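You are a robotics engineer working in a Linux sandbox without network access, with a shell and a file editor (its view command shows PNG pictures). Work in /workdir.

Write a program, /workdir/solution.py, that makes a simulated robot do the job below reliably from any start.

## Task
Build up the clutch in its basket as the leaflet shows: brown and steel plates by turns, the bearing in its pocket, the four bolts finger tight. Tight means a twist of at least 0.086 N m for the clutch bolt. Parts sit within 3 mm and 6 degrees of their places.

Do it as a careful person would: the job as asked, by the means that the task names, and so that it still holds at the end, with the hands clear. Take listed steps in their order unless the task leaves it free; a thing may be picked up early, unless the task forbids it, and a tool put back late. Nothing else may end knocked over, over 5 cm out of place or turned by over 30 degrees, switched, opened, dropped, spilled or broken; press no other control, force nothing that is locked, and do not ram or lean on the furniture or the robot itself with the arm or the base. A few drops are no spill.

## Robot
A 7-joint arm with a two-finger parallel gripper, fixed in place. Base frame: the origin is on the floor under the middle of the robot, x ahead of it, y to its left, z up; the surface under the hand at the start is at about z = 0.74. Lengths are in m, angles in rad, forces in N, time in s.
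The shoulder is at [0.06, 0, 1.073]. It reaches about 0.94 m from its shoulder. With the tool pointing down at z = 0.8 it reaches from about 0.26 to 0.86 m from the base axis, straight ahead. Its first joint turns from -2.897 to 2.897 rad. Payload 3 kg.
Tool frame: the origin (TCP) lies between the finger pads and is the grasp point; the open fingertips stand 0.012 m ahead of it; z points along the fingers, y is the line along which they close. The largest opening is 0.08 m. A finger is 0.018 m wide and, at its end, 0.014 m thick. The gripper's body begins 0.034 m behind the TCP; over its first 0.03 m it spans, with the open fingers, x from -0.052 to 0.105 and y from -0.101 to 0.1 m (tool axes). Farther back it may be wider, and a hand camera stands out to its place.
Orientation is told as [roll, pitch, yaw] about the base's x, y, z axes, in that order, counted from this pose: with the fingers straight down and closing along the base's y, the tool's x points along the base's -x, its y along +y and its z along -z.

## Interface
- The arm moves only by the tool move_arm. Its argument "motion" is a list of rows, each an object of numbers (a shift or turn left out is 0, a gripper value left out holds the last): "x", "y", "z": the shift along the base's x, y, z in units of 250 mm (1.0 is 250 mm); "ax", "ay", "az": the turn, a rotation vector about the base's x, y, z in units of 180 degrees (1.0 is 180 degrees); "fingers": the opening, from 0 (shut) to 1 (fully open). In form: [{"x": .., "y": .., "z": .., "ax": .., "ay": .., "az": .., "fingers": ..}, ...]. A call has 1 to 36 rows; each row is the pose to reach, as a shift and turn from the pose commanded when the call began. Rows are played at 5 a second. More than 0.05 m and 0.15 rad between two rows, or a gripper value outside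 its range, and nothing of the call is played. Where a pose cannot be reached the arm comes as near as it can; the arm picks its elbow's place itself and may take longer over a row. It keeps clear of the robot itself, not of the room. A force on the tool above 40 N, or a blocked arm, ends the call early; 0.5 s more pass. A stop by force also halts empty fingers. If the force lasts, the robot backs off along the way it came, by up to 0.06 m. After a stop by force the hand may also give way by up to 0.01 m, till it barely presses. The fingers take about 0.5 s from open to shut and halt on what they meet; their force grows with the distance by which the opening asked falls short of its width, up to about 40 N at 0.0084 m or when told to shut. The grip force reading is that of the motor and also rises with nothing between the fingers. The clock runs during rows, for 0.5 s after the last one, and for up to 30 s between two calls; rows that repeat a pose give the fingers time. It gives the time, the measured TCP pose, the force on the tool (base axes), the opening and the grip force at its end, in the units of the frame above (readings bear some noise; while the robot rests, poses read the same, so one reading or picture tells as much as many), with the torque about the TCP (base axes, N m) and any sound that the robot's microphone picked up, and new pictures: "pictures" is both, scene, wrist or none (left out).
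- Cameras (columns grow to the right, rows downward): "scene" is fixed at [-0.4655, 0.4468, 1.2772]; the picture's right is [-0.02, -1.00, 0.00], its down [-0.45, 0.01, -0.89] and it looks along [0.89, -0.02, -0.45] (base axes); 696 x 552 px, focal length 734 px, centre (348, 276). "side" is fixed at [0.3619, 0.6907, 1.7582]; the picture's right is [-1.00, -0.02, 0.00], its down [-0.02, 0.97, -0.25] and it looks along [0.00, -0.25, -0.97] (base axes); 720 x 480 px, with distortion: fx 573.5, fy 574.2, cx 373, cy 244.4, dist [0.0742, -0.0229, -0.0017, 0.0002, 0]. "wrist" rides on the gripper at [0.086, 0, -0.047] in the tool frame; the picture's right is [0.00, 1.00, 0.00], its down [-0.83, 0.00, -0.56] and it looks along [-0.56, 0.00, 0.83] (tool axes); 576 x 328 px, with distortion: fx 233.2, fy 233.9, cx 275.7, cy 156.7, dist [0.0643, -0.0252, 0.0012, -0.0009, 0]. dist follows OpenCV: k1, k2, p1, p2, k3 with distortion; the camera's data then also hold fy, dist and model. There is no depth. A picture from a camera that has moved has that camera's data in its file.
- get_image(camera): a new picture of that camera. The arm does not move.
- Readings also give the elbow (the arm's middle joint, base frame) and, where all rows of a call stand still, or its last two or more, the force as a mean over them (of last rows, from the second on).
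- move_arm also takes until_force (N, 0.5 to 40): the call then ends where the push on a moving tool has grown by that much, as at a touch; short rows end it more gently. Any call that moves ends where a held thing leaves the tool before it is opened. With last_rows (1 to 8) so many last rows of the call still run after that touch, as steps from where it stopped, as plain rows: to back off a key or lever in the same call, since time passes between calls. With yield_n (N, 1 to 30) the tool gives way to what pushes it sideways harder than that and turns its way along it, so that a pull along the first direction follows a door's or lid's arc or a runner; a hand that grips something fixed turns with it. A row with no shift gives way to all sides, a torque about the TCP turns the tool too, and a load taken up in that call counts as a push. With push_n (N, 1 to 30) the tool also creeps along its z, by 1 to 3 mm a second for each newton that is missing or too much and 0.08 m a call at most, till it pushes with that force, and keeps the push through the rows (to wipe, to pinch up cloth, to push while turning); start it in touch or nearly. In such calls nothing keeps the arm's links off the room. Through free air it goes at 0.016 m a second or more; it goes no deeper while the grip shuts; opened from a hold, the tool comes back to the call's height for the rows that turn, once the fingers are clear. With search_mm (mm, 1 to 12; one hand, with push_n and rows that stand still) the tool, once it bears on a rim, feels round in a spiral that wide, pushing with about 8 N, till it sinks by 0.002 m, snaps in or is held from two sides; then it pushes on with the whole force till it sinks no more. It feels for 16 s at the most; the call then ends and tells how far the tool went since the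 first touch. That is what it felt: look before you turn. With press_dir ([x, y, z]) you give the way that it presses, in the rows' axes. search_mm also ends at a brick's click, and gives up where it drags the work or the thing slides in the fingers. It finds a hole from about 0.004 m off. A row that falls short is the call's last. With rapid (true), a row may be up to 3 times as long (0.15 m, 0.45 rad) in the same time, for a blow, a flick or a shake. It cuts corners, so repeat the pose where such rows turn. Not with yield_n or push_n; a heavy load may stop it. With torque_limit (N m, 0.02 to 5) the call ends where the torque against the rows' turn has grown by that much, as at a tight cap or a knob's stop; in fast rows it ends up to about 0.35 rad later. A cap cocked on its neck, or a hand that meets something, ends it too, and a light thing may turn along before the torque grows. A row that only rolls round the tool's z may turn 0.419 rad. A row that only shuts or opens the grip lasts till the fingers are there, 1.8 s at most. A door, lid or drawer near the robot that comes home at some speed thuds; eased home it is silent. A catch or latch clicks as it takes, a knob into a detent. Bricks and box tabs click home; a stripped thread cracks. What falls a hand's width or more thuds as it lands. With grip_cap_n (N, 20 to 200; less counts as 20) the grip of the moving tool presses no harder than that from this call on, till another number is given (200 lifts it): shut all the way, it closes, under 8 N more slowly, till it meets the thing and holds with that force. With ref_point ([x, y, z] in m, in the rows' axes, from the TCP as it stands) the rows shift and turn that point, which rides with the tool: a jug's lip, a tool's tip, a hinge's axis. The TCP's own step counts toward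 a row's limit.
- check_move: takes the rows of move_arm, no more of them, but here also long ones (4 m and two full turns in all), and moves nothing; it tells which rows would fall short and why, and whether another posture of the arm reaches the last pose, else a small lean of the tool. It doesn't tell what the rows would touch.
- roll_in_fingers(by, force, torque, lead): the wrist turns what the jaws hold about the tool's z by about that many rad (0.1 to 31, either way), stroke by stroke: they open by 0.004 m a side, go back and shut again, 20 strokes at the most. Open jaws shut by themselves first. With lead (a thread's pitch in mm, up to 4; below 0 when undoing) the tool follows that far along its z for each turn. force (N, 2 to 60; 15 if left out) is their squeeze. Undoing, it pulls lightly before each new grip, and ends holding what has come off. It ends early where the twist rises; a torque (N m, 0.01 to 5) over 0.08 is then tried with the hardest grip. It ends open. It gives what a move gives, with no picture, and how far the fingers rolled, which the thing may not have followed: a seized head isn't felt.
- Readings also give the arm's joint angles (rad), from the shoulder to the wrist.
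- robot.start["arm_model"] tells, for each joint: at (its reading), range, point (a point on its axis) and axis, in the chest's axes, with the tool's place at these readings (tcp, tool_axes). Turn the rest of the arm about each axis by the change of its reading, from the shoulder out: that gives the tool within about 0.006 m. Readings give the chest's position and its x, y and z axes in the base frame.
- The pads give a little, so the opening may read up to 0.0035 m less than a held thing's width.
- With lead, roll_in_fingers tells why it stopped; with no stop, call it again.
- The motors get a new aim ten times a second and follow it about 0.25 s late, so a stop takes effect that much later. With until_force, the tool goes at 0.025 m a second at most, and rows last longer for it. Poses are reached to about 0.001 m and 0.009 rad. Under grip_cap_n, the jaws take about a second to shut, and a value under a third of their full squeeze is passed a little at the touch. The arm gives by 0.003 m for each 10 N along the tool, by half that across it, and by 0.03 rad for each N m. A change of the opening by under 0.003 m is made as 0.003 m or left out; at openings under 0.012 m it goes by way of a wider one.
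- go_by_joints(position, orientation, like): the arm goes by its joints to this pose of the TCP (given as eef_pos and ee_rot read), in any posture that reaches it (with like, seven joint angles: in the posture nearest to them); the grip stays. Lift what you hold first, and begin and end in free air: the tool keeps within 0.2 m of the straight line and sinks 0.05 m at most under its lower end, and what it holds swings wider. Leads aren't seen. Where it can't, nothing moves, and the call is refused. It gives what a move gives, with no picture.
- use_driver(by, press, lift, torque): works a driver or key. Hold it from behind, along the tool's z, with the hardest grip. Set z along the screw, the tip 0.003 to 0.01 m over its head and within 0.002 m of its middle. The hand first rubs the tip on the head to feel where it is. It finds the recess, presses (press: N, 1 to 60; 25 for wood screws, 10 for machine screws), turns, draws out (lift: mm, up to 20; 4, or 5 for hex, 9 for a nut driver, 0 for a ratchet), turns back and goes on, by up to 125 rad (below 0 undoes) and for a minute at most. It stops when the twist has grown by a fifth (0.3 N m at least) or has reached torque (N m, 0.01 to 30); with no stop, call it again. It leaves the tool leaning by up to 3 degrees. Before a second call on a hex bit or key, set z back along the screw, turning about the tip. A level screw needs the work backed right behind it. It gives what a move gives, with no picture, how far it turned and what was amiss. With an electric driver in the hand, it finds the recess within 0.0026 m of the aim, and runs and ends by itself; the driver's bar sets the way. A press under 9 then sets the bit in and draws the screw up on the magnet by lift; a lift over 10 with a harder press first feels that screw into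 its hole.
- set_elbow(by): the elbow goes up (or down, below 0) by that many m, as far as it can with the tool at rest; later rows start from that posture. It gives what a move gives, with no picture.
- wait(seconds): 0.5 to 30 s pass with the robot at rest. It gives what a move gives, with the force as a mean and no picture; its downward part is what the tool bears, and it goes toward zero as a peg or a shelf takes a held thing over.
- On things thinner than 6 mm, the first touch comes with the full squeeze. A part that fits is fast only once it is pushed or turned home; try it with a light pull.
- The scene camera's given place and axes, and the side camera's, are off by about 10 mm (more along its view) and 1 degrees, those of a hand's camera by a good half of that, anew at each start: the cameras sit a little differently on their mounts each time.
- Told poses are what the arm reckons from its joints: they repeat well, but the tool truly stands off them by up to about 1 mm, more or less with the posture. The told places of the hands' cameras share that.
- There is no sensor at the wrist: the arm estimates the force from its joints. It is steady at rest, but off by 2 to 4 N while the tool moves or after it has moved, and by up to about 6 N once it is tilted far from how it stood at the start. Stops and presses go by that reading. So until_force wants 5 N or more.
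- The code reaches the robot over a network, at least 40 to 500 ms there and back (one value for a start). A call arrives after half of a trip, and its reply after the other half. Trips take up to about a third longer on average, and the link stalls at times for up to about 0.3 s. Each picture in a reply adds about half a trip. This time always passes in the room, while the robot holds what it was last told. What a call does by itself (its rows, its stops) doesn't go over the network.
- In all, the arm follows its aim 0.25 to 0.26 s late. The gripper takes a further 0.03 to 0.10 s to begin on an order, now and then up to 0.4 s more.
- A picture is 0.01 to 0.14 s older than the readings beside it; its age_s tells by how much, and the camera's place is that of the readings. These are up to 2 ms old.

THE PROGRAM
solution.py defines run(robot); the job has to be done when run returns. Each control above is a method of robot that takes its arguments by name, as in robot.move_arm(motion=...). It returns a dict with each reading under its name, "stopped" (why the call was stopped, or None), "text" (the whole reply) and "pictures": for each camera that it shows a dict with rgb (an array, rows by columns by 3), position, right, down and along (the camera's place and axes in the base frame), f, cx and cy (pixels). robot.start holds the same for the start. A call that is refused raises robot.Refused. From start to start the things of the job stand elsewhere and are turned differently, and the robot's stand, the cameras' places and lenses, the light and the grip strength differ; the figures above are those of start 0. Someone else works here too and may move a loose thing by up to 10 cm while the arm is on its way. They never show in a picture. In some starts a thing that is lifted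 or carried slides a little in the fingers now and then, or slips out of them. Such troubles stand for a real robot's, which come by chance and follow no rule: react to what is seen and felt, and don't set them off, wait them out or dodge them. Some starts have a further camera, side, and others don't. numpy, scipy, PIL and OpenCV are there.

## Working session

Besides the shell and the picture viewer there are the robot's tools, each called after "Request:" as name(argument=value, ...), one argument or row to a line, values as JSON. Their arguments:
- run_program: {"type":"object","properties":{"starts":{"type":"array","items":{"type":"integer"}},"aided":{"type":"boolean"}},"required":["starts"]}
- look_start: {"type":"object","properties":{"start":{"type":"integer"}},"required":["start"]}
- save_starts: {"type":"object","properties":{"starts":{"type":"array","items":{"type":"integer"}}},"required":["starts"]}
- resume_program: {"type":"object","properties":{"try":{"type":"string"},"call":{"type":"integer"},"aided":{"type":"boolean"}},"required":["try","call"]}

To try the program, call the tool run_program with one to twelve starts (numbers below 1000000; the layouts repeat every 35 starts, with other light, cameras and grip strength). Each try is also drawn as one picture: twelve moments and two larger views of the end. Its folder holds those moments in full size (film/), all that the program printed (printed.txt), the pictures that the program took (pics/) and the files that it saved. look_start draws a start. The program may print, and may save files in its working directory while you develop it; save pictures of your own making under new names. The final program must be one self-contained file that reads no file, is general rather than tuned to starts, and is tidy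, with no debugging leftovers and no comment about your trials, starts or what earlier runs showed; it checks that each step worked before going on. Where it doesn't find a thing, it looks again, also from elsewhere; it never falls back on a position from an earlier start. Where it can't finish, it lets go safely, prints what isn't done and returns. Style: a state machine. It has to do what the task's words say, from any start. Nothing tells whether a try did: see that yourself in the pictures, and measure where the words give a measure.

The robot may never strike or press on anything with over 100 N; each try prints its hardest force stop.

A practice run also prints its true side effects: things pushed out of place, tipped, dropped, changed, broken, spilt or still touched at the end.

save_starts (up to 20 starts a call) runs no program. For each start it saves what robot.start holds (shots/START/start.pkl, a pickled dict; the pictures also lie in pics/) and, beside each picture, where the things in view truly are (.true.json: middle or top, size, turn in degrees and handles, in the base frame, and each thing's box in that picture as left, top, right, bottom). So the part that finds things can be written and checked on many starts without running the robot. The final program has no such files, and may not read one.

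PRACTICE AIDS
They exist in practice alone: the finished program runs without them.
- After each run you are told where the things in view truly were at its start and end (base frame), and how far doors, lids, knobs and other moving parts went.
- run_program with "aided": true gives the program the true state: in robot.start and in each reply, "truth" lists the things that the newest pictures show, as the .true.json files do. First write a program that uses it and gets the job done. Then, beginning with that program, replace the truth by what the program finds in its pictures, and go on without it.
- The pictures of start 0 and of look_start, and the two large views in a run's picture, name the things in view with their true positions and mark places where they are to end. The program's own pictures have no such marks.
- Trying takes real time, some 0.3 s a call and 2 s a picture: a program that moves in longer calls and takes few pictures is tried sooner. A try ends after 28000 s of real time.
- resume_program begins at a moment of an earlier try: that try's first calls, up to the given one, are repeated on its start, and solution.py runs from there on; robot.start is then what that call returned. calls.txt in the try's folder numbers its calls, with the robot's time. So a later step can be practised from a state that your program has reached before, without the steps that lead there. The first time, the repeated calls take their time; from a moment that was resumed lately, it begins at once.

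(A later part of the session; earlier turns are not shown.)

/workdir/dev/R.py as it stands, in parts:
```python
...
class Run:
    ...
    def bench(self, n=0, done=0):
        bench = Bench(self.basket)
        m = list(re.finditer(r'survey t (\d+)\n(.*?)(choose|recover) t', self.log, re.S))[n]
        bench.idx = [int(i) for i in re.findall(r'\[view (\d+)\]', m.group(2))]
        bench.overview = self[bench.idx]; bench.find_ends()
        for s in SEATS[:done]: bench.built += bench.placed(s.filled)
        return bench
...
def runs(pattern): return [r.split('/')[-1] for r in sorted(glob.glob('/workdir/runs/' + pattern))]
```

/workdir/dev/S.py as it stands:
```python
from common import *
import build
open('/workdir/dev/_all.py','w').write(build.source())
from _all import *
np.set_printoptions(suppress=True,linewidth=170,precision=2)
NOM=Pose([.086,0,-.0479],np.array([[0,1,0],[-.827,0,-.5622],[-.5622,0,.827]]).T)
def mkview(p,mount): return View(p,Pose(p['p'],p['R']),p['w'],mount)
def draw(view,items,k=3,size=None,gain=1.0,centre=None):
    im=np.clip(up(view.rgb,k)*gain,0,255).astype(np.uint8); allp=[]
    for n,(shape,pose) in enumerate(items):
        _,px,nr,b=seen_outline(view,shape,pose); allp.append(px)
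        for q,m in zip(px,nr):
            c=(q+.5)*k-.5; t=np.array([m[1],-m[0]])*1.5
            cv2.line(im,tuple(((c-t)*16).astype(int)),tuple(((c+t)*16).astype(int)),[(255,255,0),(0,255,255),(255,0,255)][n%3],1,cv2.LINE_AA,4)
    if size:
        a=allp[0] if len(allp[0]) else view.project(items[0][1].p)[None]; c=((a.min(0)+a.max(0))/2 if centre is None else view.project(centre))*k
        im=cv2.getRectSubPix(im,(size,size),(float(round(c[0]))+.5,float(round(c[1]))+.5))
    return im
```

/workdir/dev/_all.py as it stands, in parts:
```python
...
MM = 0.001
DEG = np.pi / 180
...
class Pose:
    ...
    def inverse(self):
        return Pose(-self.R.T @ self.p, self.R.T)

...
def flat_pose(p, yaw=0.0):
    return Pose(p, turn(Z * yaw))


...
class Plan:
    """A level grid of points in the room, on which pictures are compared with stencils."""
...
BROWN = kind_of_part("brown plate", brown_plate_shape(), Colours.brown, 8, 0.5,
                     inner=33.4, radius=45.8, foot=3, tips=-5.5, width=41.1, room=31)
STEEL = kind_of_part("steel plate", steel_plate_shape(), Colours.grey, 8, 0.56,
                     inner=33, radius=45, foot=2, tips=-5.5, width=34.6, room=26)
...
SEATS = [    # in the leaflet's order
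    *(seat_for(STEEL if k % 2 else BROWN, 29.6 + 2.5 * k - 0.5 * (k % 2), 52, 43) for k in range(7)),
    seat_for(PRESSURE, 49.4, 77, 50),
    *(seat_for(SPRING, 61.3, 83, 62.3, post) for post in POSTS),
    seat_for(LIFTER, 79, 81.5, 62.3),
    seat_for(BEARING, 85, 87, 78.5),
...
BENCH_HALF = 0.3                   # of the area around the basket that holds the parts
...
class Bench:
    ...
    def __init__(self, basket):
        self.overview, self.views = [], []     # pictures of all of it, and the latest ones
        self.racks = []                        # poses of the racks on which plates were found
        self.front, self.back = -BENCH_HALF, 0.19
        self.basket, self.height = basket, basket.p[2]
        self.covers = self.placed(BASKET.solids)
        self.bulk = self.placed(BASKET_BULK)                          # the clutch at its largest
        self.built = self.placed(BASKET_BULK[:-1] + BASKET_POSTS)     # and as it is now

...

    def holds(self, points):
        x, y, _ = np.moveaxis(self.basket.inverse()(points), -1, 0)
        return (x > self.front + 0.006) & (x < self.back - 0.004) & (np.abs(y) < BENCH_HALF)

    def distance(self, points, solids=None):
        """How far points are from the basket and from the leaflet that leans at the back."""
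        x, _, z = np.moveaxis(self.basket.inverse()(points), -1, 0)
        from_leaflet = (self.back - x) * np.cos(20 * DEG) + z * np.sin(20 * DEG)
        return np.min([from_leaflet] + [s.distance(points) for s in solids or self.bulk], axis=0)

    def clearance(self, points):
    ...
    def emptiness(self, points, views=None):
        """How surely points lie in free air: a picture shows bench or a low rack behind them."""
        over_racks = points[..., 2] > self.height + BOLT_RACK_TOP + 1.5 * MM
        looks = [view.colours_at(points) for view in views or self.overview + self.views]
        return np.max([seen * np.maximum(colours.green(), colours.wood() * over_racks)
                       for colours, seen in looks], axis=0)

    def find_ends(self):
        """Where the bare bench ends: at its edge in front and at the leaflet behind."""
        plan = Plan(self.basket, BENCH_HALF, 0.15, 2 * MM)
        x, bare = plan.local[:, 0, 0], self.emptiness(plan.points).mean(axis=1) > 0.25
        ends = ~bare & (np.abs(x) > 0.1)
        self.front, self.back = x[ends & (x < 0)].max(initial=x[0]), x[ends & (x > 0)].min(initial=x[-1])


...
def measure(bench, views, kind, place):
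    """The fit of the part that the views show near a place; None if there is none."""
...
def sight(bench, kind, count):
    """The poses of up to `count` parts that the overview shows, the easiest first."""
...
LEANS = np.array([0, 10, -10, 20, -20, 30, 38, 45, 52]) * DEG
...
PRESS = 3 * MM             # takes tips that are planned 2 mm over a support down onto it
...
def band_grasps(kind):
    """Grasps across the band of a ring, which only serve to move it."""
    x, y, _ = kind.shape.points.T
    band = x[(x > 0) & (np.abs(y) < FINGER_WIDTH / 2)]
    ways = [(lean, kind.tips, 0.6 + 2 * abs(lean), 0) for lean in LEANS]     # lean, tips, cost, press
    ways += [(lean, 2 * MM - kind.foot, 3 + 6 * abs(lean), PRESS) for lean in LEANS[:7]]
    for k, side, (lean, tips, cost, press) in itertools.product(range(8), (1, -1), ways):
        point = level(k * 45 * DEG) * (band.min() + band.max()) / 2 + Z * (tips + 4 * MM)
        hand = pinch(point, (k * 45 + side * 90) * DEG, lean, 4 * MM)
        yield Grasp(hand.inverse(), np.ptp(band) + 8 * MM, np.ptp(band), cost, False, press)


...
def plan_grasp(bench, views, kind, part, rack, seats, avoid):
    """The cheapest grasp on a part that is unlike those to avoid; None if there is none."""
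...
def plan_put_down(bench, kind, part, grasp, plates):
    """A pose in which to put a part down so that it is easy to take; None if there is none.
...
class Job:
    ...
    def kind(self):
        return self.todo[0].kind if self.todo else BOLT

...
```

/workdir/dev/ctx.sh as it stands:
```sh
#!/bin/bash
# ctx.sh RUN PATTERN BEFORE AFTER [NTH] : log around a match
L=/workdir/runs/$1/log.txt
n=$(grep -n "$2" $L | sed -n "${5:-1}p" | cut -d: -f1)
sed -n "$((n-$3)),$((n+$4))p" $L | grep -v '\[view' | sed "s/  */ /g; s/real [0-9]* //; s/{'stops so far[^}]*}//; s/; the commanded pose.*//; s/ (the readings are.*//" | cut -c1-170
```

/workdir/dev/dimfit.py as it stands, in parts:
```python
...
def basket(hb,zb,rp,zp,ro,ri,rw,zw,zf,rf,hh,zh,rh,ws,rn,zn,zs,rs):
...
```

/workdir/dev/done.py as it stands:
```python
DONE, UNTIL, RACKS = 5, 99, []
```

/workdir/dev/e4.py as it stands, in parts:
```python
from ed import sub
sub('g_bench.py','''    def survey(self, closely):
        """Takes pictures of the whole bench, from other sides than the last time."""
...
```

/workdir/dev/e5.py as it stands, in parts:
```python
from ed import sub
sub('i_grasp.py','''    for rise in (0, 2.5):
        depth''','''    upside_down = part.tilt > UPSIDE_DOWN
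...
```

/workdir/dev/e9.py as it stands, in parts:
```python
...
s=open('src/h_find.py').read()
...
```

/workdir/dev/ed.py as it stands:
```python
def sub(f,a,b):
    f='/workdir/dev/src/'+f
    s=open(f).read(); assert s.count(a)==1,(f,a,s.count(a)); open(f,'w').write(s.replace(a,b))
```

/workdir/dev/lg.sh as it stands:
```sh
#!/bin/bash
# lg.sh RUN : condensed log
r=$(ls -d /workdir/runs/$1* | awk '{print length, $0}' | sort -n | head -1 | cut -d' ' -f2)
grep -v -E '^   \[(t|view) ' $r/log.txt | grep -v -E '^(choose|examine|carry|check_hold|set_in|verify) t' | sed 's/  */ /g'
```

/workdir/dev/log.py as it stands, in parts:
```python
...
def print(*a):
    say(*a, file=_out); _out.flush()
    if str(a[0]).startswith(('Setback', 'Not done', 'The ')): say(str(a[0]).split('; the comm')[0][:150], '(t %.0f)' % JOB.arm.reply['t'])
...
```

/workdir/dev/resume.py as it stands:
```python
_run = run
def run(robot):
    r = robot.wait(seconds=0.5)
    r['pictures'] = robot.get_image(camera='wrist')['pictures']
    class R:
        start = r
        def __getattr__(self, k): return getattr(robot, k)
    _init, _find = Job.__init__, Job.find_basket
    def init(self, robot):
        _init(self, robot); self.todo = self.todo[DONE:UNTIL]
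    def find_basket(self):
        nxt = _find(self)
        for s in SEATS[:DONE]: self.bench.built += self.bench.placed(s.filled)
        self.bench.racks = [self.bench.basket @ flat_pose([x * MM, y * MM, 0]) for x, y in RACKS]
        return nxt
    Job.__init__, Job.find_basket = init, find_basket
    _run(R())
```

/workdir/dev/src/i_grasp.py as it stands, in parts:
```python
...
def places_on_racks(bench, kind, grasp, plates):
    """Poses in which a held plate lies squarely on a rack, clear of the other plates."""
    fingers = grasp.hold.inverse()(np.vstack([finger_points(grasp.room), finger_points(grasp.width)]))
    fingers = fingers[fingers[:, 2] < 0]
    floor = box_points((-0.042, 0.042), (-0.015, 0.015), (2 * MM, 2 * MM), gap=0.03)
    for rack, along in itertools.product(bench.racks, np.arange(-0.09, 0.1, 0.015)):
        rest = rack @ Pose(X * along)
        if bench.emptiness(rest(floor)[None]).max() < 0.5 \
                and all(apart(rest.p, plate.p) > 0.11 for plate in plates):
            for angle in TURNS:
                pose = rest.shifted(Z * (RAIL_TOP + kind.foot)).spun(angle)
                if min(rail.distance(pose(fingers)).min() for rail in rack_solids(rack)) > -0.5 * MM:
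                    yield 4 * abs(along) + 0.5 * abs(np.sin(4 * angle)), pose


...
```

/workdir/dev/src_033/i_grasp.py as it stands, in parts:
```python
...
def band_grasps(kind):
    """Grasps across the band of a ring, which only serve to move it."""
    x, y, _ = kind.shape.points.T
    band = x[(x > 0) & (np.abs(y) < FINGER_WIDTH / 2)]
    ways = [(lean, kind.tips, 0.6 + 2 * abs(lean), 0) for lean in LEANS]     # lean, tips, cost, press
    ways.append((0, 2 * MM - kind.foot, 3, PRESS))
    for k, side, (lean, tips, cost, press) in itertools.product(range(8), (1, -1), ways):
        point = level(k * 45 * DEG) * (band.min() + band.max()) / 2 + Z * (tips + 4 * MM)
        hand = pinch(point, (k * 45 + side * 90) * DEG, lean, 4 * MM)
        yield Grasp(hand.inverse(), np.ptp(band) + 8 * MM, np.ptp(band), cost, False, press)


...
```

```bash
cd /workdir/dev; ./lg.sh 035 | head -24 | cut -c1-150; cat > u16.py <<'EOF'
from R import *
import _all,time
r=Run('035_start23'); b=r.bench(0,5); print(b.back)
m=list(re.finditer(r'examine t \d+\n((?:   .*\n)*)', r.log))[0]; idx=[int(i) for i in re.findall(r'\[view (\d+)\]',m.group(1))]; V=r[idx]
f=measure(b,V,STEEL,r.basket(np.array([219,-247,2])*MM)); b.views=V
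g=plan_grasp(b,V,STEEL,f.pose,None,SEATS[5:6],[])
b.racks=[r.basket@flat_pose([x*MM,y*MM,0]) for x,y in ((-147,-2),(-120,-227),(-57,222),(-99,-227),(-131,222))]
pl=sight(b,BROWN,2); q=plan_put_down(b,STEEL,f.pose,g,pl); print(q and r.basket.inverse()(q.p)*1e3)
EOF
timeout 300 python3 u16.py
```

```text
find_basket t 266
survey t 293
 measure steel plate q 0.84 at [ 218.15 -246.98 2.21] tilt 0.0
 measure steel plate q 0.46 at [159.84 -33.96 4.7 ] tilt 0.5
 measure steel plate q 0.11 at [ 152.93 -286.56 12.02] tilt 0.0
 measure steel plate q 0.82 at [ 218.58 -247.21 2.28] tilt 0.1
plan t 326
 grasp cost 7.07 own 4.05 final False twist 35 lean 10 r 770 yaw 21 room 23 obstruction 0.00 tips 2.1
 measure brown plate q 0.79 at [128.26 159.39 8.04] tilt 7.3
 measure brown plate q 0.14 at [-79.03 278.02 13.06] tilt 0.3
 measure brown plate q 0.20 at [116.18 206.71 8.78] tilt 7.2
 measure brown plate q 0.15 at [-89.61 277.09 9.8 ] tilt 5.5
 measure brown plate q 0.15 at [-26.08 276.96 13.62] tilt 0.1
 measure brown plate q 0.09 at [ 16.86 -209.73 12.93] tilt 0.0
Setback: the steel plate cannot be reached
recover t 326
survey t 335
 measure steel plate q 0.77 at [ 218.9 -247.37 1.85] tilt 0.2
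 measure steel plate q 0.44 at [159.42 -33.31 4.99] tilt 0.3
 measure steel plate q 0.77 at [ 218.9 -247.37 1.86] tilt 0.2
 measure steel plate q 0.85 at [ 218.62 -247.01 1.96] tilt 0.1
plan t 375
 grasp cost 7.06 own 4.05 final False twist 35 lean 10 r 770 yaw 21 room 23 obstruction 0.00 tips 2.0
 measure brown plate q 0.76 at [127.35 159.92 8.83] tilt 7.4
0.246
   measure steel plate q 0.81 at [ 218.58 -247.21    2.29] tilt 0.2
   grasp cost 7.07 own 4.05 final False twist 35 lean 10 r 770 yaw 21 room 23 obstruction 0.00 tips 2.1
   measure brown plate q 0.78 at [128.25 159.39   8.04] tilt 7.3
   measure brown plate q 0.14 at [-26.52 274.06  12.77] tilt 0.2
   measure brown plate q 0.18 at [112.7  204.91  14.05] tilt 0.2
   measure brown plate q 0.12 at [-89.89 277.32  13.32] tilt 0.1
   measure brown plate q 0.19 at [-27.88 276.56   8.48] tilt 10.2Traceback (most recent call last):
  File "/workdir/dev/u16.py", line 8, in <module>
    pl=sight(b,BROWN,2); q=plan_put_down(b,STEEL,f.pose,g,pl); print(q and r.basket.inverse()(q.p)*1e3)
                           ~~~~~~~~~~~~~^^^^^^^^^^^^^^^^^^^^^
  File "/workdir/dev/_all.py", line 1594, in plan_put_down
    for cost, pose in places_on_racks(bench, kind, grasp, plates) if kind.ring \
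                      ^^^^^^^^^^^^^^^^^^^^^^^^^^^^^^^^^^^^^^^^^^^^^^^^^^^^^^^^^^
            else places_on_bench(bench, kind, part, grasp.hold):
            ^^^^^^^^^^^^^^^^^^^^^^^^^^^^^^^^^^^^^^^^^^^^^^^^^^^
  File "/workdir/dev/_all.py", line 1584, in places_on_racks
    if min(rail.distance(pose(fingers)).min() for rail in rack_solids(rack)) > -0.5 * MM:
       ~~~^^^^^^^^^^^^^^^^^^^^^^^^^^^^^^^^^^^^^^^^^^^^^^^^^^^^^^^^^^^^^^^^^^
  File "/workdir/dev/_all.py", line 1584, in <genexpr>
    if min(rail.distance(pose(fingers)).min() for rail in rack_solids(rack)) > -0.5 * MM:
           ~~~~~~~~~~~~~~~~~~~~~~~~~~~~~~~~^^
    return umr_minimum(a, axis, None, out, keepdims, initial, where)
ValueError: zero-size array to reduction operation minimum which has no identity
```

```bash
cd /workdir/dev; cat > e7.py <<'EOF'
from ed import sub
sub('i_grasp.py','''    fingers = fingers[fingers[:, 2] < 0]
''','''    fingers = fingers[fingers[:, 2] < max(fingers[:, 2].min() + MM, 0)]
''')
EOF
python3 e7.py; timeout 300 python3 u16.py | tail -1; echo "DONE, UNTIL, RACKS = 5, 99, ((-147,-2),(-120,-227),(-57,222),(-99,-227),(-131,222))" > done.py; python3 build.py log.py done.py resume.py
```

```text
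[  -9. -227.   12.]
```

Request:
resume_program(
  try="033_start23",
  call=159,
  aided=true,
)

```text
start 23: the program ran to its end; ended at 1258 s after 680 calls; force stops 1, the hardest at 40 N; side effects: none; picture: runs/036_start23/film.png
truly, at the start (base frame, m): friction plate middle [0.325, 0.298, 0.752], turned -52.0 degrees; steel plate middle [0.483, 0.149, 0.751], turned -42.0 degrees; friction plate middle [0.166, 0.468, 0.752], turned -46.0 degrees; steel plate middle [0.566, 0.235, 0.751], turned -48.0 degrees; friction plate middle [0.255, 0.559, 0.752], turned -45.0 degrees; steel plate middle [0.686, 0.371, 0.748], turned -26.0 degrees; friction plate middle [0.398, 0.615, 0.748], turned -48.0 degrees; pressure plate middle [0.557, 0.5, 0.749], turned -44.0 degrees; clutch spring middle [0.464, 0.55, 0.752], turned -101.0 degrees; clutch spring middle [0.446, 0.226, 0.752], turned 44.0 degrees; clutch spring middle [0.332, 0.498, 0.752], turned -175.0 degrees; clutch spring middle [0.434, 0.528, 0.752], turned 53.0 degrees; lifter plate middle [0.207, 0.352, 0.749], turned -40.0 degrees; release bearing middle [0.373, 0.19, 0.745], turned -132.0 degrees; clutch bolt middle [0.417, 0.265, 0.748], turned 108.0 degrees; clutch bolt middle [0.449, 0.346, 0.749], turned -36.0 degrees
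truly, at the end (base frame, m): friction plate middle [0.421, 0.411, 0.767], turned 45.0 degrees; friction plate middle [0.421, 0.412, 0.773], turned -45.0 degrees; steel plate middle [0.421, 0.411, 0.775], turned -45.0 degrees; friction plate middle [0.421, 0.412, 0.778], turned -45.0 degrees; steel plate middle [0.768, 0.399, 0.741], turned -33.0 degrees; friction plate middle [0.398, 0.615, 0.748], turned -48.0 degrees; pressure plate middle [0.557, 0.5, 0.749], turned -44.0 degrees; clutch spring middle [0.464, 0.55, 0.752], turned -101.0 degrees; clutch spring middle [0.446, 0.226, 0.752], turned 44.0 degrees; clutch spring middle [0.332, 0.498, 0.752], turned -175.0 degrees; clutch spring middle [0.434, 0.528, 0.752], turned 53.0 degrees; lifter plate middle [0.207, 0.352, 0.749], turned -40.0 degrees; release bearing middle [0.373, 0.19, 0.745], turned -132.0 degrees; clutch bolt middle [0.417, 0.265, 0.748], turned 108.0 degrees; clutch bolt middle [0.449, 0.346, 0.749], turned -36.0 degrees; clutch bolt middle [0.534, 0.354, 0.755], turned -45.0 degrees
Setback: the fingers missed the steel plate (t 341)
Setback: the fingers missed the steel plate (t 402)
Setback: the fingers missed the steel plate (t 486)
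Setback: the fingers missed the steel plate (t 565)
Setback: the fingers missed the steel plate (t 648)
Setback: the fingers missed the steel plate (t 726)
Setback: no steel plate is in sight (t 781)
Setback: no steel plate is in sight (t 855)
Setback: no steel plate is in sight (t 948)
Setback: no steel plate is in sight (t 1024)
Setback: no steel plate is in sight (t 1099)
Setback: no steel plate is in sight (t 1175)
Setback: no steel plate is in sight (t 1253)
Not done: (t 1258)
```

```bash
cd /workdir/dev; for n in 1 2 3 4 5 6; do ./ctx.sh 036_start23 'fingers missed' 12 0 $n | grep -v '^pick\|^plan\|^Setback' | cut -c1-150 | tail -8; echo; done; grep 'measure steel.*q 0.[6-9]' /workdir/runs/036_start23/log.txt | sed 's/  */ /g' | cut -c22-70 | tr '\n' ';' | cut -c1-1200
```

```text
 measure brown plate q 0.14 at [ 12.84 277.52 12.98] tilt 0.2
 measure brown plate q 0.16 at [ 65.91 208.24 2.91] tilt 0.1
 [t 334.2 n8 p [714.3 404.6 785.1] err [-0.6 -0. -0.5 5.6 -2.7 2.7] F [1.0, -0.6, 0.8, -0.04] w 23.0 g 0 ]
 hover q 0.79 n 184 moved [-0.43 0.15 -0.26 -1.54 1.7 0.28]
 [t 335.7 n4 p [714.4 404.6 785.2] err [ 0.1 0. 0.1 0.3 -1.7 0.1] F [1.7, -0.7, 0.7, -0.1] w 23.0 g 0 ]
 [t 337.1 n4 p [714.4 404.7 785.2] err [ 0.1 0.1 0.1 0.2 -0.7 0.7] F [1.7, -0.2, 1.1, -0.02] w 23.0 g 0 ]
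 [t 340.1 n13 p [714.8 404.3 753.6] err [ 0.5 -0.3 1.5 -1.6 0.1 0.7] F [0.3, 0.3, 3.0, -0.05] w 23.0 g 0 stopped in row 12: the force on the tool chan
 [t 341.2 n2 p [714.8 404.3 755.5] err [ 0. 0. 1.9 1.1 -2.6 -0.3] F [0.0, 0.0, 7.0, 0.01] w 0.0 g 27 ]

 measure brown plate q 0.10 at [ -30.43 -208. 12.84] tilt 0.1
 measure brown plate q 0.14 at [ 65.34 207.79 12.95] tilt 0.1
 [t 395.6 n12 p [764.6 357.2 785. ] err [-0.1 -0.2 -0.6 0.3 5.8 -3.2] F [0.8, 1.8, -0.4, -0.08] w 23.0 g 0 ]
 hover q 0.77 n 184 moved [ 0.02 0.13 0.09 -0.61 2.45 0.36]
 [t 397.1 n4 p [764.6 357.3 786.1] err [0. 0.1 0.1 0. 0. 0. ] F [1.6, 2.1, -0.2, -0.04] w 23.0 g 0 ]
 [t 400.3 n13 p [764.8 356.7 753.7] err [ 0.2 -0.5 0.7 -1.1 -2.6 -0.3] F [1.7, 0.5, 4.1, -0.07] w 23.2 g 0 ]
 [t 401.3 n2 p [764.6 357.1 755.8] err [ 0. -0.1 2.8 -1.8 -0.7 -0.3] F [1.4, 0.1, 2.0, -0.05] w 0.0 g 27 stopped in row 2: the force on the tool passe
 [t 402.3 n2 p [764.8 357.2 755.8] err [0.2 0.1 0. 0. 0. 0. ] F [1.7, 0.5, 0.9, -0.04] w 0.0 g 27 ]

 measure brown plate q 0.12 at [ 51.5 165.83 3.2 ] tilt 0.1
 measure brown plate q 0.11 at [ 70.03 207.04 2.34] tilt 0.1
 measure brown plate q 0.12 at [117.12 206.25 3.25] tilt 0.2
 [t 479.7 n8 p [719.1 409.8 786.9] err [-0.2 0.3 0.4 -6.2 0.4 4. ] F [1.7, -1.4, 2.3, 0.09] w 22.4 g 0 ]
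 hover q 0.77 n 184 moved [-0.04 0.08 -0.24 -1.84 -0.1 0.62]
 [t 481.3 n4 p [719.3 409.8 786. ] err [ 0.2 0. 0.1 -1.2 -0.1 -1. ] F [1.4, -1.8, 3.7, -0.02] w 22.4 g 0 ]
 [t 484.4 n13 p [719.6 409.7 754.7] err [ 0.5 -0.1 1.8 -1.5 -1. -1.3] F [-1.4, -0.3, 6.3, 0.06] w 22.4 g 0 ]
 [t 485.6 n2 p [720. 410.2 756.6] err [ 0.9 0.4 3.7 6. -6.2 -2. ] F [0.4, -0.1, 9.7, -0.12] w 0.0 g 25 ]

 measure brown plate q 0.13 at [ 71.07 208.36 2.43] tilt 0.2
 measure brown plate q 0.13 at [ 31.57 274.05 2.22] tilt 0.2
 [t 557.6 n8 p [726.6 411.2 785.6] err [-0.6 -0.2 0.1 -4.3 4.8 -2.5] F [-0.3, 0.1, 1.4, 0.01] w 23.0 g 0 ]
 hover q 0.80 n 184 moved [ 0.07 -0.11 0.07 -1.17 -0.6 -0.73]
 [t 559.1 n4 p [728.1 411.3 785.6] err [0.5 0.1 0. 0.8 0.2 0.8] F [-0.4, 0.3, 2.4, 0.06] w 23.0 g 0 ]
 [t 560.5 n4 p [727.2 411.1 785.4] err [ 0.6 -0.1 -0.2 0.8 0.2 0.8] F [0.1, -0.2, 1.8, 0.02] w 23.0 g 0 ]
 [t 563.7 n13 p [727. 411.3 753.9] err [0.4 0.1 1.3 1.8 2. 1.2] F [2.3, -2.5, 4.9, -0.01] w 23.0 g 0 ]
 [t 564.8 n2 p [727.2 411. 755.7] err [ 0.6 -0.2 3.1 0.8 0.2 0.8] F [2.4, -1.7, 7.9, -0.18] w 0.0 g 26 ]

 measure brown plate q 0.09 at [-103.56 -242.37 12.16] tilt 0.1
 measure brown plate q 0.10 at [-63.01 274.29 2.03] tilt 0.1
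 measure brown plate q 0.08 at [ 29.98 -244.61 13.22] tilt 0.1
 measure brown plate q 0.12 at [ 69.78 206.66 3.15] tilt 0.2
 [t 643.5 n8 p [726. 413.8 785.7] err [-0.3 -0.1 0.1 -3.5 0.7 -2.4] F [1.7, -0.1, 2.9, -0.06] w 23.0 g 0 ]
 hover q 0.80 n 184 moved [-0.07 0.16 -0.26 -1.22 2.54 -0.43]
 [t 646.7 n13 p [725.7 413.3 753.8] err [-0.3 -0.5 1.1 0. 0. 0. ] F [0.8, -0.3, 2.4, 0.13] w 23.0 g 0 stopped in row 13: the force on the tool changed
 [t 647.9 n2 p [726.2 413.2 755.7] err [ 0.5 -0.1 1.9 -0.5 -0.8 -0.2] F [0.9, 0.9, 5.9, -0.02] w 0.0 g 27 ]

 measure brown plate q 0.12 at [116.22 204.53 13.4 ] tilt 0.1
 measure brown plate q 0.14 at [-39.09 275.09 13.07] tilt 0.2
 measure brown plate q 0.14 at [113.88 201.25 2.75] tilt 0.1
 measure brown plate q 0.12 at [ 52.75 165.45 2.82] tilt 0.1
 [t 721.3 n8 p [729. 413.9 785.3] err [-0.5 0.3 -0.3 -3.9 -0.9 2.6] F [0.0, 1.2, 0.6, -0.23] w 22.4 g 0 ]
 hover q 0.79 n 184 moved [-0.16 0.07 -0.16 -1.92 0.21 0.35]
 [t 724.6 n13 p [729.3 414.3 753.7] err [0.3 0.4 1.4 0.5 0.8 0.2] F [0.7, -1.4, 5.7, -0.07] w 22.4 g 0 ]
 [t 725.8 n2 p [730.1 414.3 755.6] err [ 1.1 0.4 3.3 1.7 -1.1 -0. ] F [3.4, 0.1, 8.3, -0.06] w 0.0 g 25 ]

q 0.84 at [ 218.88 -246.61 2.36] tilt 0.0;q 0.84 at [ 219.02 -246.78 2.31] tilt 0.1;q 0.76 at [ 222.29 -247.48 1.48] tilt 0.2;q 0.76 at [ 222.29 -247.48 1.49] tilt 0.2;q 0.86 at [ 222.18 -247.3 2.18] tilt 0.1;q 0.78 at [ 224.68 -246.78 2.36] tilt 0.1;q 0.78 at [ 224.68 -246.78 2.35] tilt 0.1;q 0.85 at [ 224.74 -246.71 2.14] tilt 0.0;q 0.79 at [ 228.4 -252.55 1.9 ] tilt 0.1;q 0.85 at [ 228.46 -252.2 2.1 ] tilt 0.0;q 0.79 at [ 228.27 -250.33 2.23] tilt 0.1;q 0.79 at [ 228.27 -250.33 2.23] tilt 0.1;q 0.84 at [ 228.34 -250.16 2.3 ] tilt 0.2;q 0.85 at [ 229.22 -253.01 1.95] tilt 0.1;q 0.85 at [ 229.13 -252.99 2.21] tilt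 0.1;q 0.85 at [ 238.05 -253.8 2.38] tilt 0.1;q 0.85 at [ 238.05 -253.8 2.38] tilt 0.1;q 0.75 at [ 237.91 -253.97 1.93] tilt 0.1;q 0.75 at [ 237.91 -253.97 1.92] tilt 0.1;q 0.85 at [ 237.87 -253.88 2.08] tilt 0.1;q 0.78 at [ 237.92 -253.88 2.16] tilt 0.2;q 0.78 at [ 237.92 -253.88 2.16] tilt 0.2;q 0.78 at [ 237.85 -253.81 1.66] tilt 0.3;q 0.77 at [ 237.77 -253.85 2.12] tilt 0.1;q 0.77 at [ 237.77 -253.85 2.12] tilt 0.1;q 0.82 at [ 237.93 -253.96 1.96] tilt 0.3;
```

```bash
cd /workdir/dev; cat > e8.py <<'EOF'
from ed import sub
sub('i_grasp.py','''    ways += [(lean, 2 * MM - kind.foot, 3 + 6 * abs(lean), PRESS) for lean in LEANS[:7]]
''','''    ways.append((0, 2 * MM - kind.foot, 3, PRESS))
''')
sub('g_bench.py','''        self.front, self.back = -BENCH_HALF, 0.19
''','''        self.front, self.back = -BENCH_HALF, 0.19              # its edge, the leaflet's foot,
        self.right, self.left = -BENCH_HALF, BENCH_HALF        # and the leaflet's sides
''')
sub('g_bench.py','''    def holds(self, points):
        x, y, _ = np.moveaxis(self.basket.inverse()(points), -1, 0)
        return (x > self.front + 0.006) & (x < self.back - 0.004) & (np.abs(y) < BENCH_HALF)

    def distance(self, points, solids=None):
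        """How far points are from the basket and from the leaflet that leans at the back."""
        x, _, z = np.moveaxis(self.basket.inverse()(points), -1, 0)
        from_leaflet = (self.back - x) * np.cos(20 * DEG) + z * np.sin(20 * DEG)
        return np.min([from_leaflet] + [s.distance(points) for s in solids or self.bulk], axis=0)
''','''    def from_leaflet(self, x, y, z):
        """How far points are from the leaflet that leans at the back, and from its neighbours."""
        beside = np.minimum(np.maximum(self.right - y, y - self.left), BENCH_HALF - np.abs(y))
        return np.maximum((self.back - x) * np.cos(20 * DEG) + z * np.sin(20 * DEG), beside)

    def holds(self, points):
        x, y, _ = np.moveaxis(self.basket.inverse()(points), -1, 0)
        return (x > self.front + 0.006) & (self.from_leaflet(x, y, 0) > 0.004) & (np.abs(y) < BENCH_HALF)

    def distance(self, points, solids=None):
        """How far points are from the basket and from the leaflet."""
        leaflet = self.from_leaflet(*np.moveaxis(self.basket.inverse()(points), -1, 0))
        return np.min([leaflet] + [solid.distance(points) for solid in solids or self.bulk], axis=0)
''')
sub('g_bench.py','''        plan = Plan(self.basket, BENCH_HALF, 0.15, 2 * MM)
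        x, bare = plan.local[:, 0, 0], self.emptiness(plan.points).mean(axis=1) > 0.25
        ends = ~bare & (np.abs(x) > 0.1)
        self.front, self.back = x[ends & (x < 0)].max(initial=x[0]), x[ends & (x > 0)].min(initial=x[-1])
''','''        def nearest(marks, ends):
            ends &= np.abs(marks) > 0.1
            return (marks[ends & (marks < 0)].max(initial=-BENCH_HALF),
                    marks[ends & (marks > 0)].min(initial=BENCH_HALF))

        plan = Plan(self.basket, BENCH_HALF + 0.04, BENCH_HALF, 2 * MM)
        x, y, bare = plan.local[:, 0, 0], plan.local[0, :, 1], self.emptiness(plan.points)
        self.front, self.back = nearest(x, bare[:, np.abs(y) < 0.15].mean(axis=1) < 0.25)
        behind = (x > self.back + 0.025) & (x < self.back + 0.05)
        self.right, self.left = nearest(y, bare[behind].mean(axis=0) > 0.6) + np.array([-0.015, 0.015])
''')
EOF
python3 e8.py; cat > u17.py <<'EOF'
from R import *
import _all
for name in runs('033_*')+runs('028_*')+runs('030_*'):
    r=Run(name); n=len(re.findall(r'^survey t',r.log,re.M))
    print(name[4:],' | '.join('%d %d %d %d'%tuple(np.array([b.front,b.back,b.right,b.left])*1e3) for b in (r.bench(k) for k in range(min(n,4)))),flush=True)
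r=Run('036_start23')
m=list(re.finditer(r'examine t \d+\n((?:   .*\n)*)', r.log))
for k in (0,1,3,5):
    b=r.bench(k,5); print(b.back,b.right,b.left)
    idx=[int(i) for i in re.findall(r'\[view (\d+)\]',m[k].group(1))]; V=r[idx]
    f=measure(b,V,STEEL,r.basket(np.array([225,-250,2])*MM)); b.views=V
    g=plan_grasp(b,V,STEEL,f.pose,None,SEATS[5:6],[])
EOF
timeout 560 python3 u17.py
```

```text
start16 -240 226 -166 303 | -240 228 -164 315
start17 -240 242 -315 315 | -242 242 -226 226 | -242 244 -224 226 | -242 242 -226 226
start19 -240 234 -315 281 | -242 234 -315 315 | -242 234 -305 315 | -242 234 -315 315
start20 -242 228 -217 305 | -242 230 -217 247 | -242 228 -213 243 | -244 230 -315 315
start21 -240 236 -263 199 | -242 238 -271 201 | -242 236 -315 199 | -242 238 -259 199
start22 -240 240 -315 315 | -242 240 -287 177 | -240 238 -285 193 | -244 240 -293 185
start23 -242 246 -168 299 | -248 244 -166 315 | -242 246 -168 295 | -242 240 -168 315
start25 -240 244 -315 241 | -240 244 -247 209 | -242 246 -243 209 | -240 244 -247 209
start70 -242 202 -197 269 | -242 206 -199 301 | -242 204 -195 315 | -244 204 -195 257
start72 -242 250 -191 315
start73 -242 252 -261 203 | -242 254 -261 207 | -240 252 -263 203 | -242 252 -259 207
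start75 -242 234 -315 173
start76 -242 228 -315 187 | -242 228 -315 315 | -242 228 -313 153
start77 -240 238 -315 271 | -240 238 -228 224
start78 -242 242 -187 279 | -246 242 -185 315
start80 -240 242 -315 315
start81 -240 242 -199 273 | -242 242 -197 315
start83 -242 236 -315 255 | -242 236 -273 201
start84 -240 240 -237 251
start85 -240 230 -315 245
start16 -240 226 -166 303 | -242 230 -173 315 | -242 226 -166 303 | -242 230 -166 315
start17 -240 242 -315 315 | -242 242 -232 226 | -240 244 -315 226 | -242 242 -226 226
start26 -240 234 -191 303
start31 -240 252 -177 315 | -242 252 -177 277 | -242 244 -315 315 | -242 252 -177 277
start32 -240 218 -241 223 | -242 220 -243 219 | -240 218 -241 232
start34 -240 240 -315 201 | -242 242 -315 195 | -240 240 -315 315 | -242 242 -315 201
0.244 -0.16899999999999998 0.29900000000000004
   measure steel plate q 0.84 at [ 219.02 -246.78    2.33] tilt 0.2
   grasp cost 6.06 own 3.00 final False twist 81 lean 0 r 756 yaw 66 room 23 obstruction 0.00 tips 2.2
0.248 -0.16899999999999998 0.315
   measure steel plate q 0.85 at [ 222.18 -247.31    2.21] tilt 0.1
   grasp cost 6.06 own 3.00 final False twist 81 lean 0 r 759 yaw 66 room 23 obstruction 0.00 tips 2.1
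0.246 -0.16699999999999998 0.315
   measure steel plate q 0.84 at [ 228.46 -252.2     2.11] tilt 0.0
   grasp cost 6.13 own 3.00 final False twist 122 lean 0 r 772 yaw 105 room 23 obstruction 0.00 tips 2.1
0.246 -0.16699999999999998 0.29700000000000004
   measure steel plate q 0.85 at [ 229.13 -252.99    2.23] tilt 0.1
   grasp cost 6.13 own 3.00 final False twist 118 lean 0 r 771 yaw 101 room 23 obstruction 0.00 tips 2.1
```

```bash
cd /workdir/dev; ls; wc -l src/*; cat build.py; cat done.py; cat resume.py; cat log.py
```

```text
D.py
R.py
S.py
_all.py
ba0.py
build.py
cases.pkl
col0.py
common.py
ctx.sh
dimfit.py
dims1.py
dims2.py
dims3.py
dl.sh
done.py
drop.py
dropcfg.py
e1.py
e10.py
e2.py
e3.py
e4.py
e5.py
e6.py
e7.py
e8.py
e9.py
ed.py
flip.py
keep_028.py
last.sh
lg.sh
lib0.py
log.py
pr.py
press.py
resume.py
sheet.py
show.py
src
src_028
src_033
st.py
t1.py
t10.py
t11.py
t12.py
t13.py
t14.py
t15.py
t16.py
t2.py
t3.py
t4.py
t5.py
t6.py
t7.py
t8.py
t9.py
top.py
u1.py
u10.py
u11.py
u12.py
u13.py
u14.py
u15.py
u16.py
u17.py
u2.py
u3.py
u4.py
u5.py
u6.py
u7.py
u8.out
u8.py
u9.py
x1.py
x10.py
x2.py
x3.py
x4.py
x5.py
x6.py
x7.py
x8.py
x9.py
  115 src/a_geometry.py
   99 src/b_shapes.py
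   83 src/c_parts.py
  281 src/d_vision.py
   95 src/e_kinds.py
  177 src/f_arm.py
  232 src/g_bench.py
  236 src/h_find.py
  301 src/i_grasp.py
  388 src/j_job.py
 2007 total
import glob,sys
def source(extra=()):
    return ''.join(open(f).read() for f in sorted(glob.glob('/workdir/dev/src/*.py')))+''.join('\n\n'+open(f).read() for f in extra)
if __name__=='__main__':
    open('/workdir/solution.py','w').write(source(sys.argv[1:]))
DONE, UNTIL, RACKS = 5, 99, ((-147,-2),(-120,-227),(-57,222),(-99,-227),(-131,222))
_run = run
def run(robot):
    r = robot.wait(seconds=0.5)
    r['pictures'] = robot.get_image(camera='wrist')['pictures']
    class R:
        start = r
        def __getattr__(self, k): return getattr(robot, k)
    _init, _find = Job.__init__, Job.find_basket
    def init(self, robot):
        _init(self, robot); self.todo = self.todo[DONE:UNTIL]
    def find_basket(self):
        nxt = _find(self)
        for s in SEATS[:DONE]: self.bench.built += self.bench.placed(s.filled)
        self.bench.racks = [self.bench.basket @ flat_pose([x * MM, y * MM, 0]) for x, y in RACKS]
        return nxt
    Job.__init__, Job.find_basket = init, find_basket
    _run(R())
import pickle, time, traceback
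LOG = []; T0 = time.time()
_out = open('log.txt', 'w')
say = print
def print(*a):
    say(*a, file=_out); _out.flush()
    if str(a[0]).startswith(('Setback', 'Not done', 'The ')): say(str(a[0]).split('; the comm')[0][:150], '(t %.0f)' % JOB.arm.reply['t'])
_view, _play = Arm.view, Arm.play
def _logged_view(self, in_hand=False):
    r = self.robot.get_image(camera="wrist")
    picture = r["pictures"]["wrist"]
    jpg = cv2.imencode('.jpg', picture['rgb'], [cv2.IMWRITE_JPEG_QUALITY, 95, cv2.IMWRITE_JPEG_SAMPLING_FACTOR, cv2.IMWRITE_JPEG_SAMPLING_FACTOR_444])[1]
    LOG.append(dict(picture, rgb=None, jpg=jpg, p=self.pose.p, R=self.pose.R, w=self.opening, truth=r.get('truth'), q=self.reply['joint angles'], t=self.reply['t'], mount=(self.mount.p, self.mount.R),
                    hold=in_hand and (JOB.kind.name, JOB.grasp.hold.p, JOB.grasp.hold.R)))
    print('   [view %d]' % (len(LOG) - 1))
    return View(picture, Pose() if in_hand else self.pose, self.opening, self.mount)
def _logged_play(self, poses, opening=None, **options):
    stop = _play(self, poses, opening, **options)
    r = self.reply
    print('   [t %.1f real %.0f n%d p %s err %s F %s w %.1f g %.0f %s %s]' % (r['t'], time.time() - T0, len(poses), np.round(self.pose.p * 1e3, 1), np.round(self.pose.step_from(poses[-1]) * 1e3, 1), r['ft_force'] + r['ft_torque'][2:], self.opening * 1e3, r['grasp_force'], stop or '', {k: v for k, v in r.items() if k not in KEYS and k != 'mean force'} or ''))
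    return stop
KEYS = {'stopped', 'text', 't', 'eef_pos', 'ee_rot', 'ft_force', 'ft_torque', 'gripper_width', 'grasp_force', 'joint angles', 'elbow', 'chest position', 'chest axes', 'pictures', 'truth', "joints allow a turn about the tool's z of", 'arm_model', 'stops so far'}
Arm.view, Arm.play = _logged_view, _logged_play
MIDDLE = {'brown plate': -1.5, 'steel plate': -1, 'pressure plate': 4, 'spring': 0, 'lifter plate': -3, 'bearing': -5, 'bolt': -0.9}
def _truth_of(job):
    truth = LOG[-1]['truth']
    if not truth: return
    truth = truth if isinstance(truth, list) else sum((list(v) for v in truth.values()), [])
    mid = job.held(Z * MIDDLE[job.kind.name] * MM)
    near = min(truth, key=lambda x: length(np.array(x['centre']) - mid) + (job.kind.name.split()[0].replace('brown', 'friction') not in x['name']))
    d = np.array(near['centre']) - mid
    if length(d) < 0.02: print('   truly', job.kind.name, 'off', job.arm.pose.R.T @ d * 1e3, 'tilt', near.get('tilt', 0), 'thought %.0f' % (job.held.tilt / DEG))
_check_hold = Job.check_hold
def check_hold(self):
    self.arm.view(in_hand=True); _truth_of(self)
    return _check_hold(self)
Job.check_hold = check_hold
np.set_printoptions(suppress=True, linewidth=200, precision=2)
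def dump(extra=None):
    pickle.dump(dict(views=LOG, extra=extra), open('log.pkl', 'wb'))
def run(robot):
    global JOB
    JOB = job = Job(robot)
    t0 = time.time()
    try:
        job.run()
    except Exception:
        print(traceback.format_exc()); say(traceback.format_exc()[-600:])
    finally:
        print('real time %.0f' % (time.time() - t0))
        dump(job.bench and (job.bench.basket.p, job.bench.basket.yaw, job.arm.mount.p, job.arm.mount.R))
```

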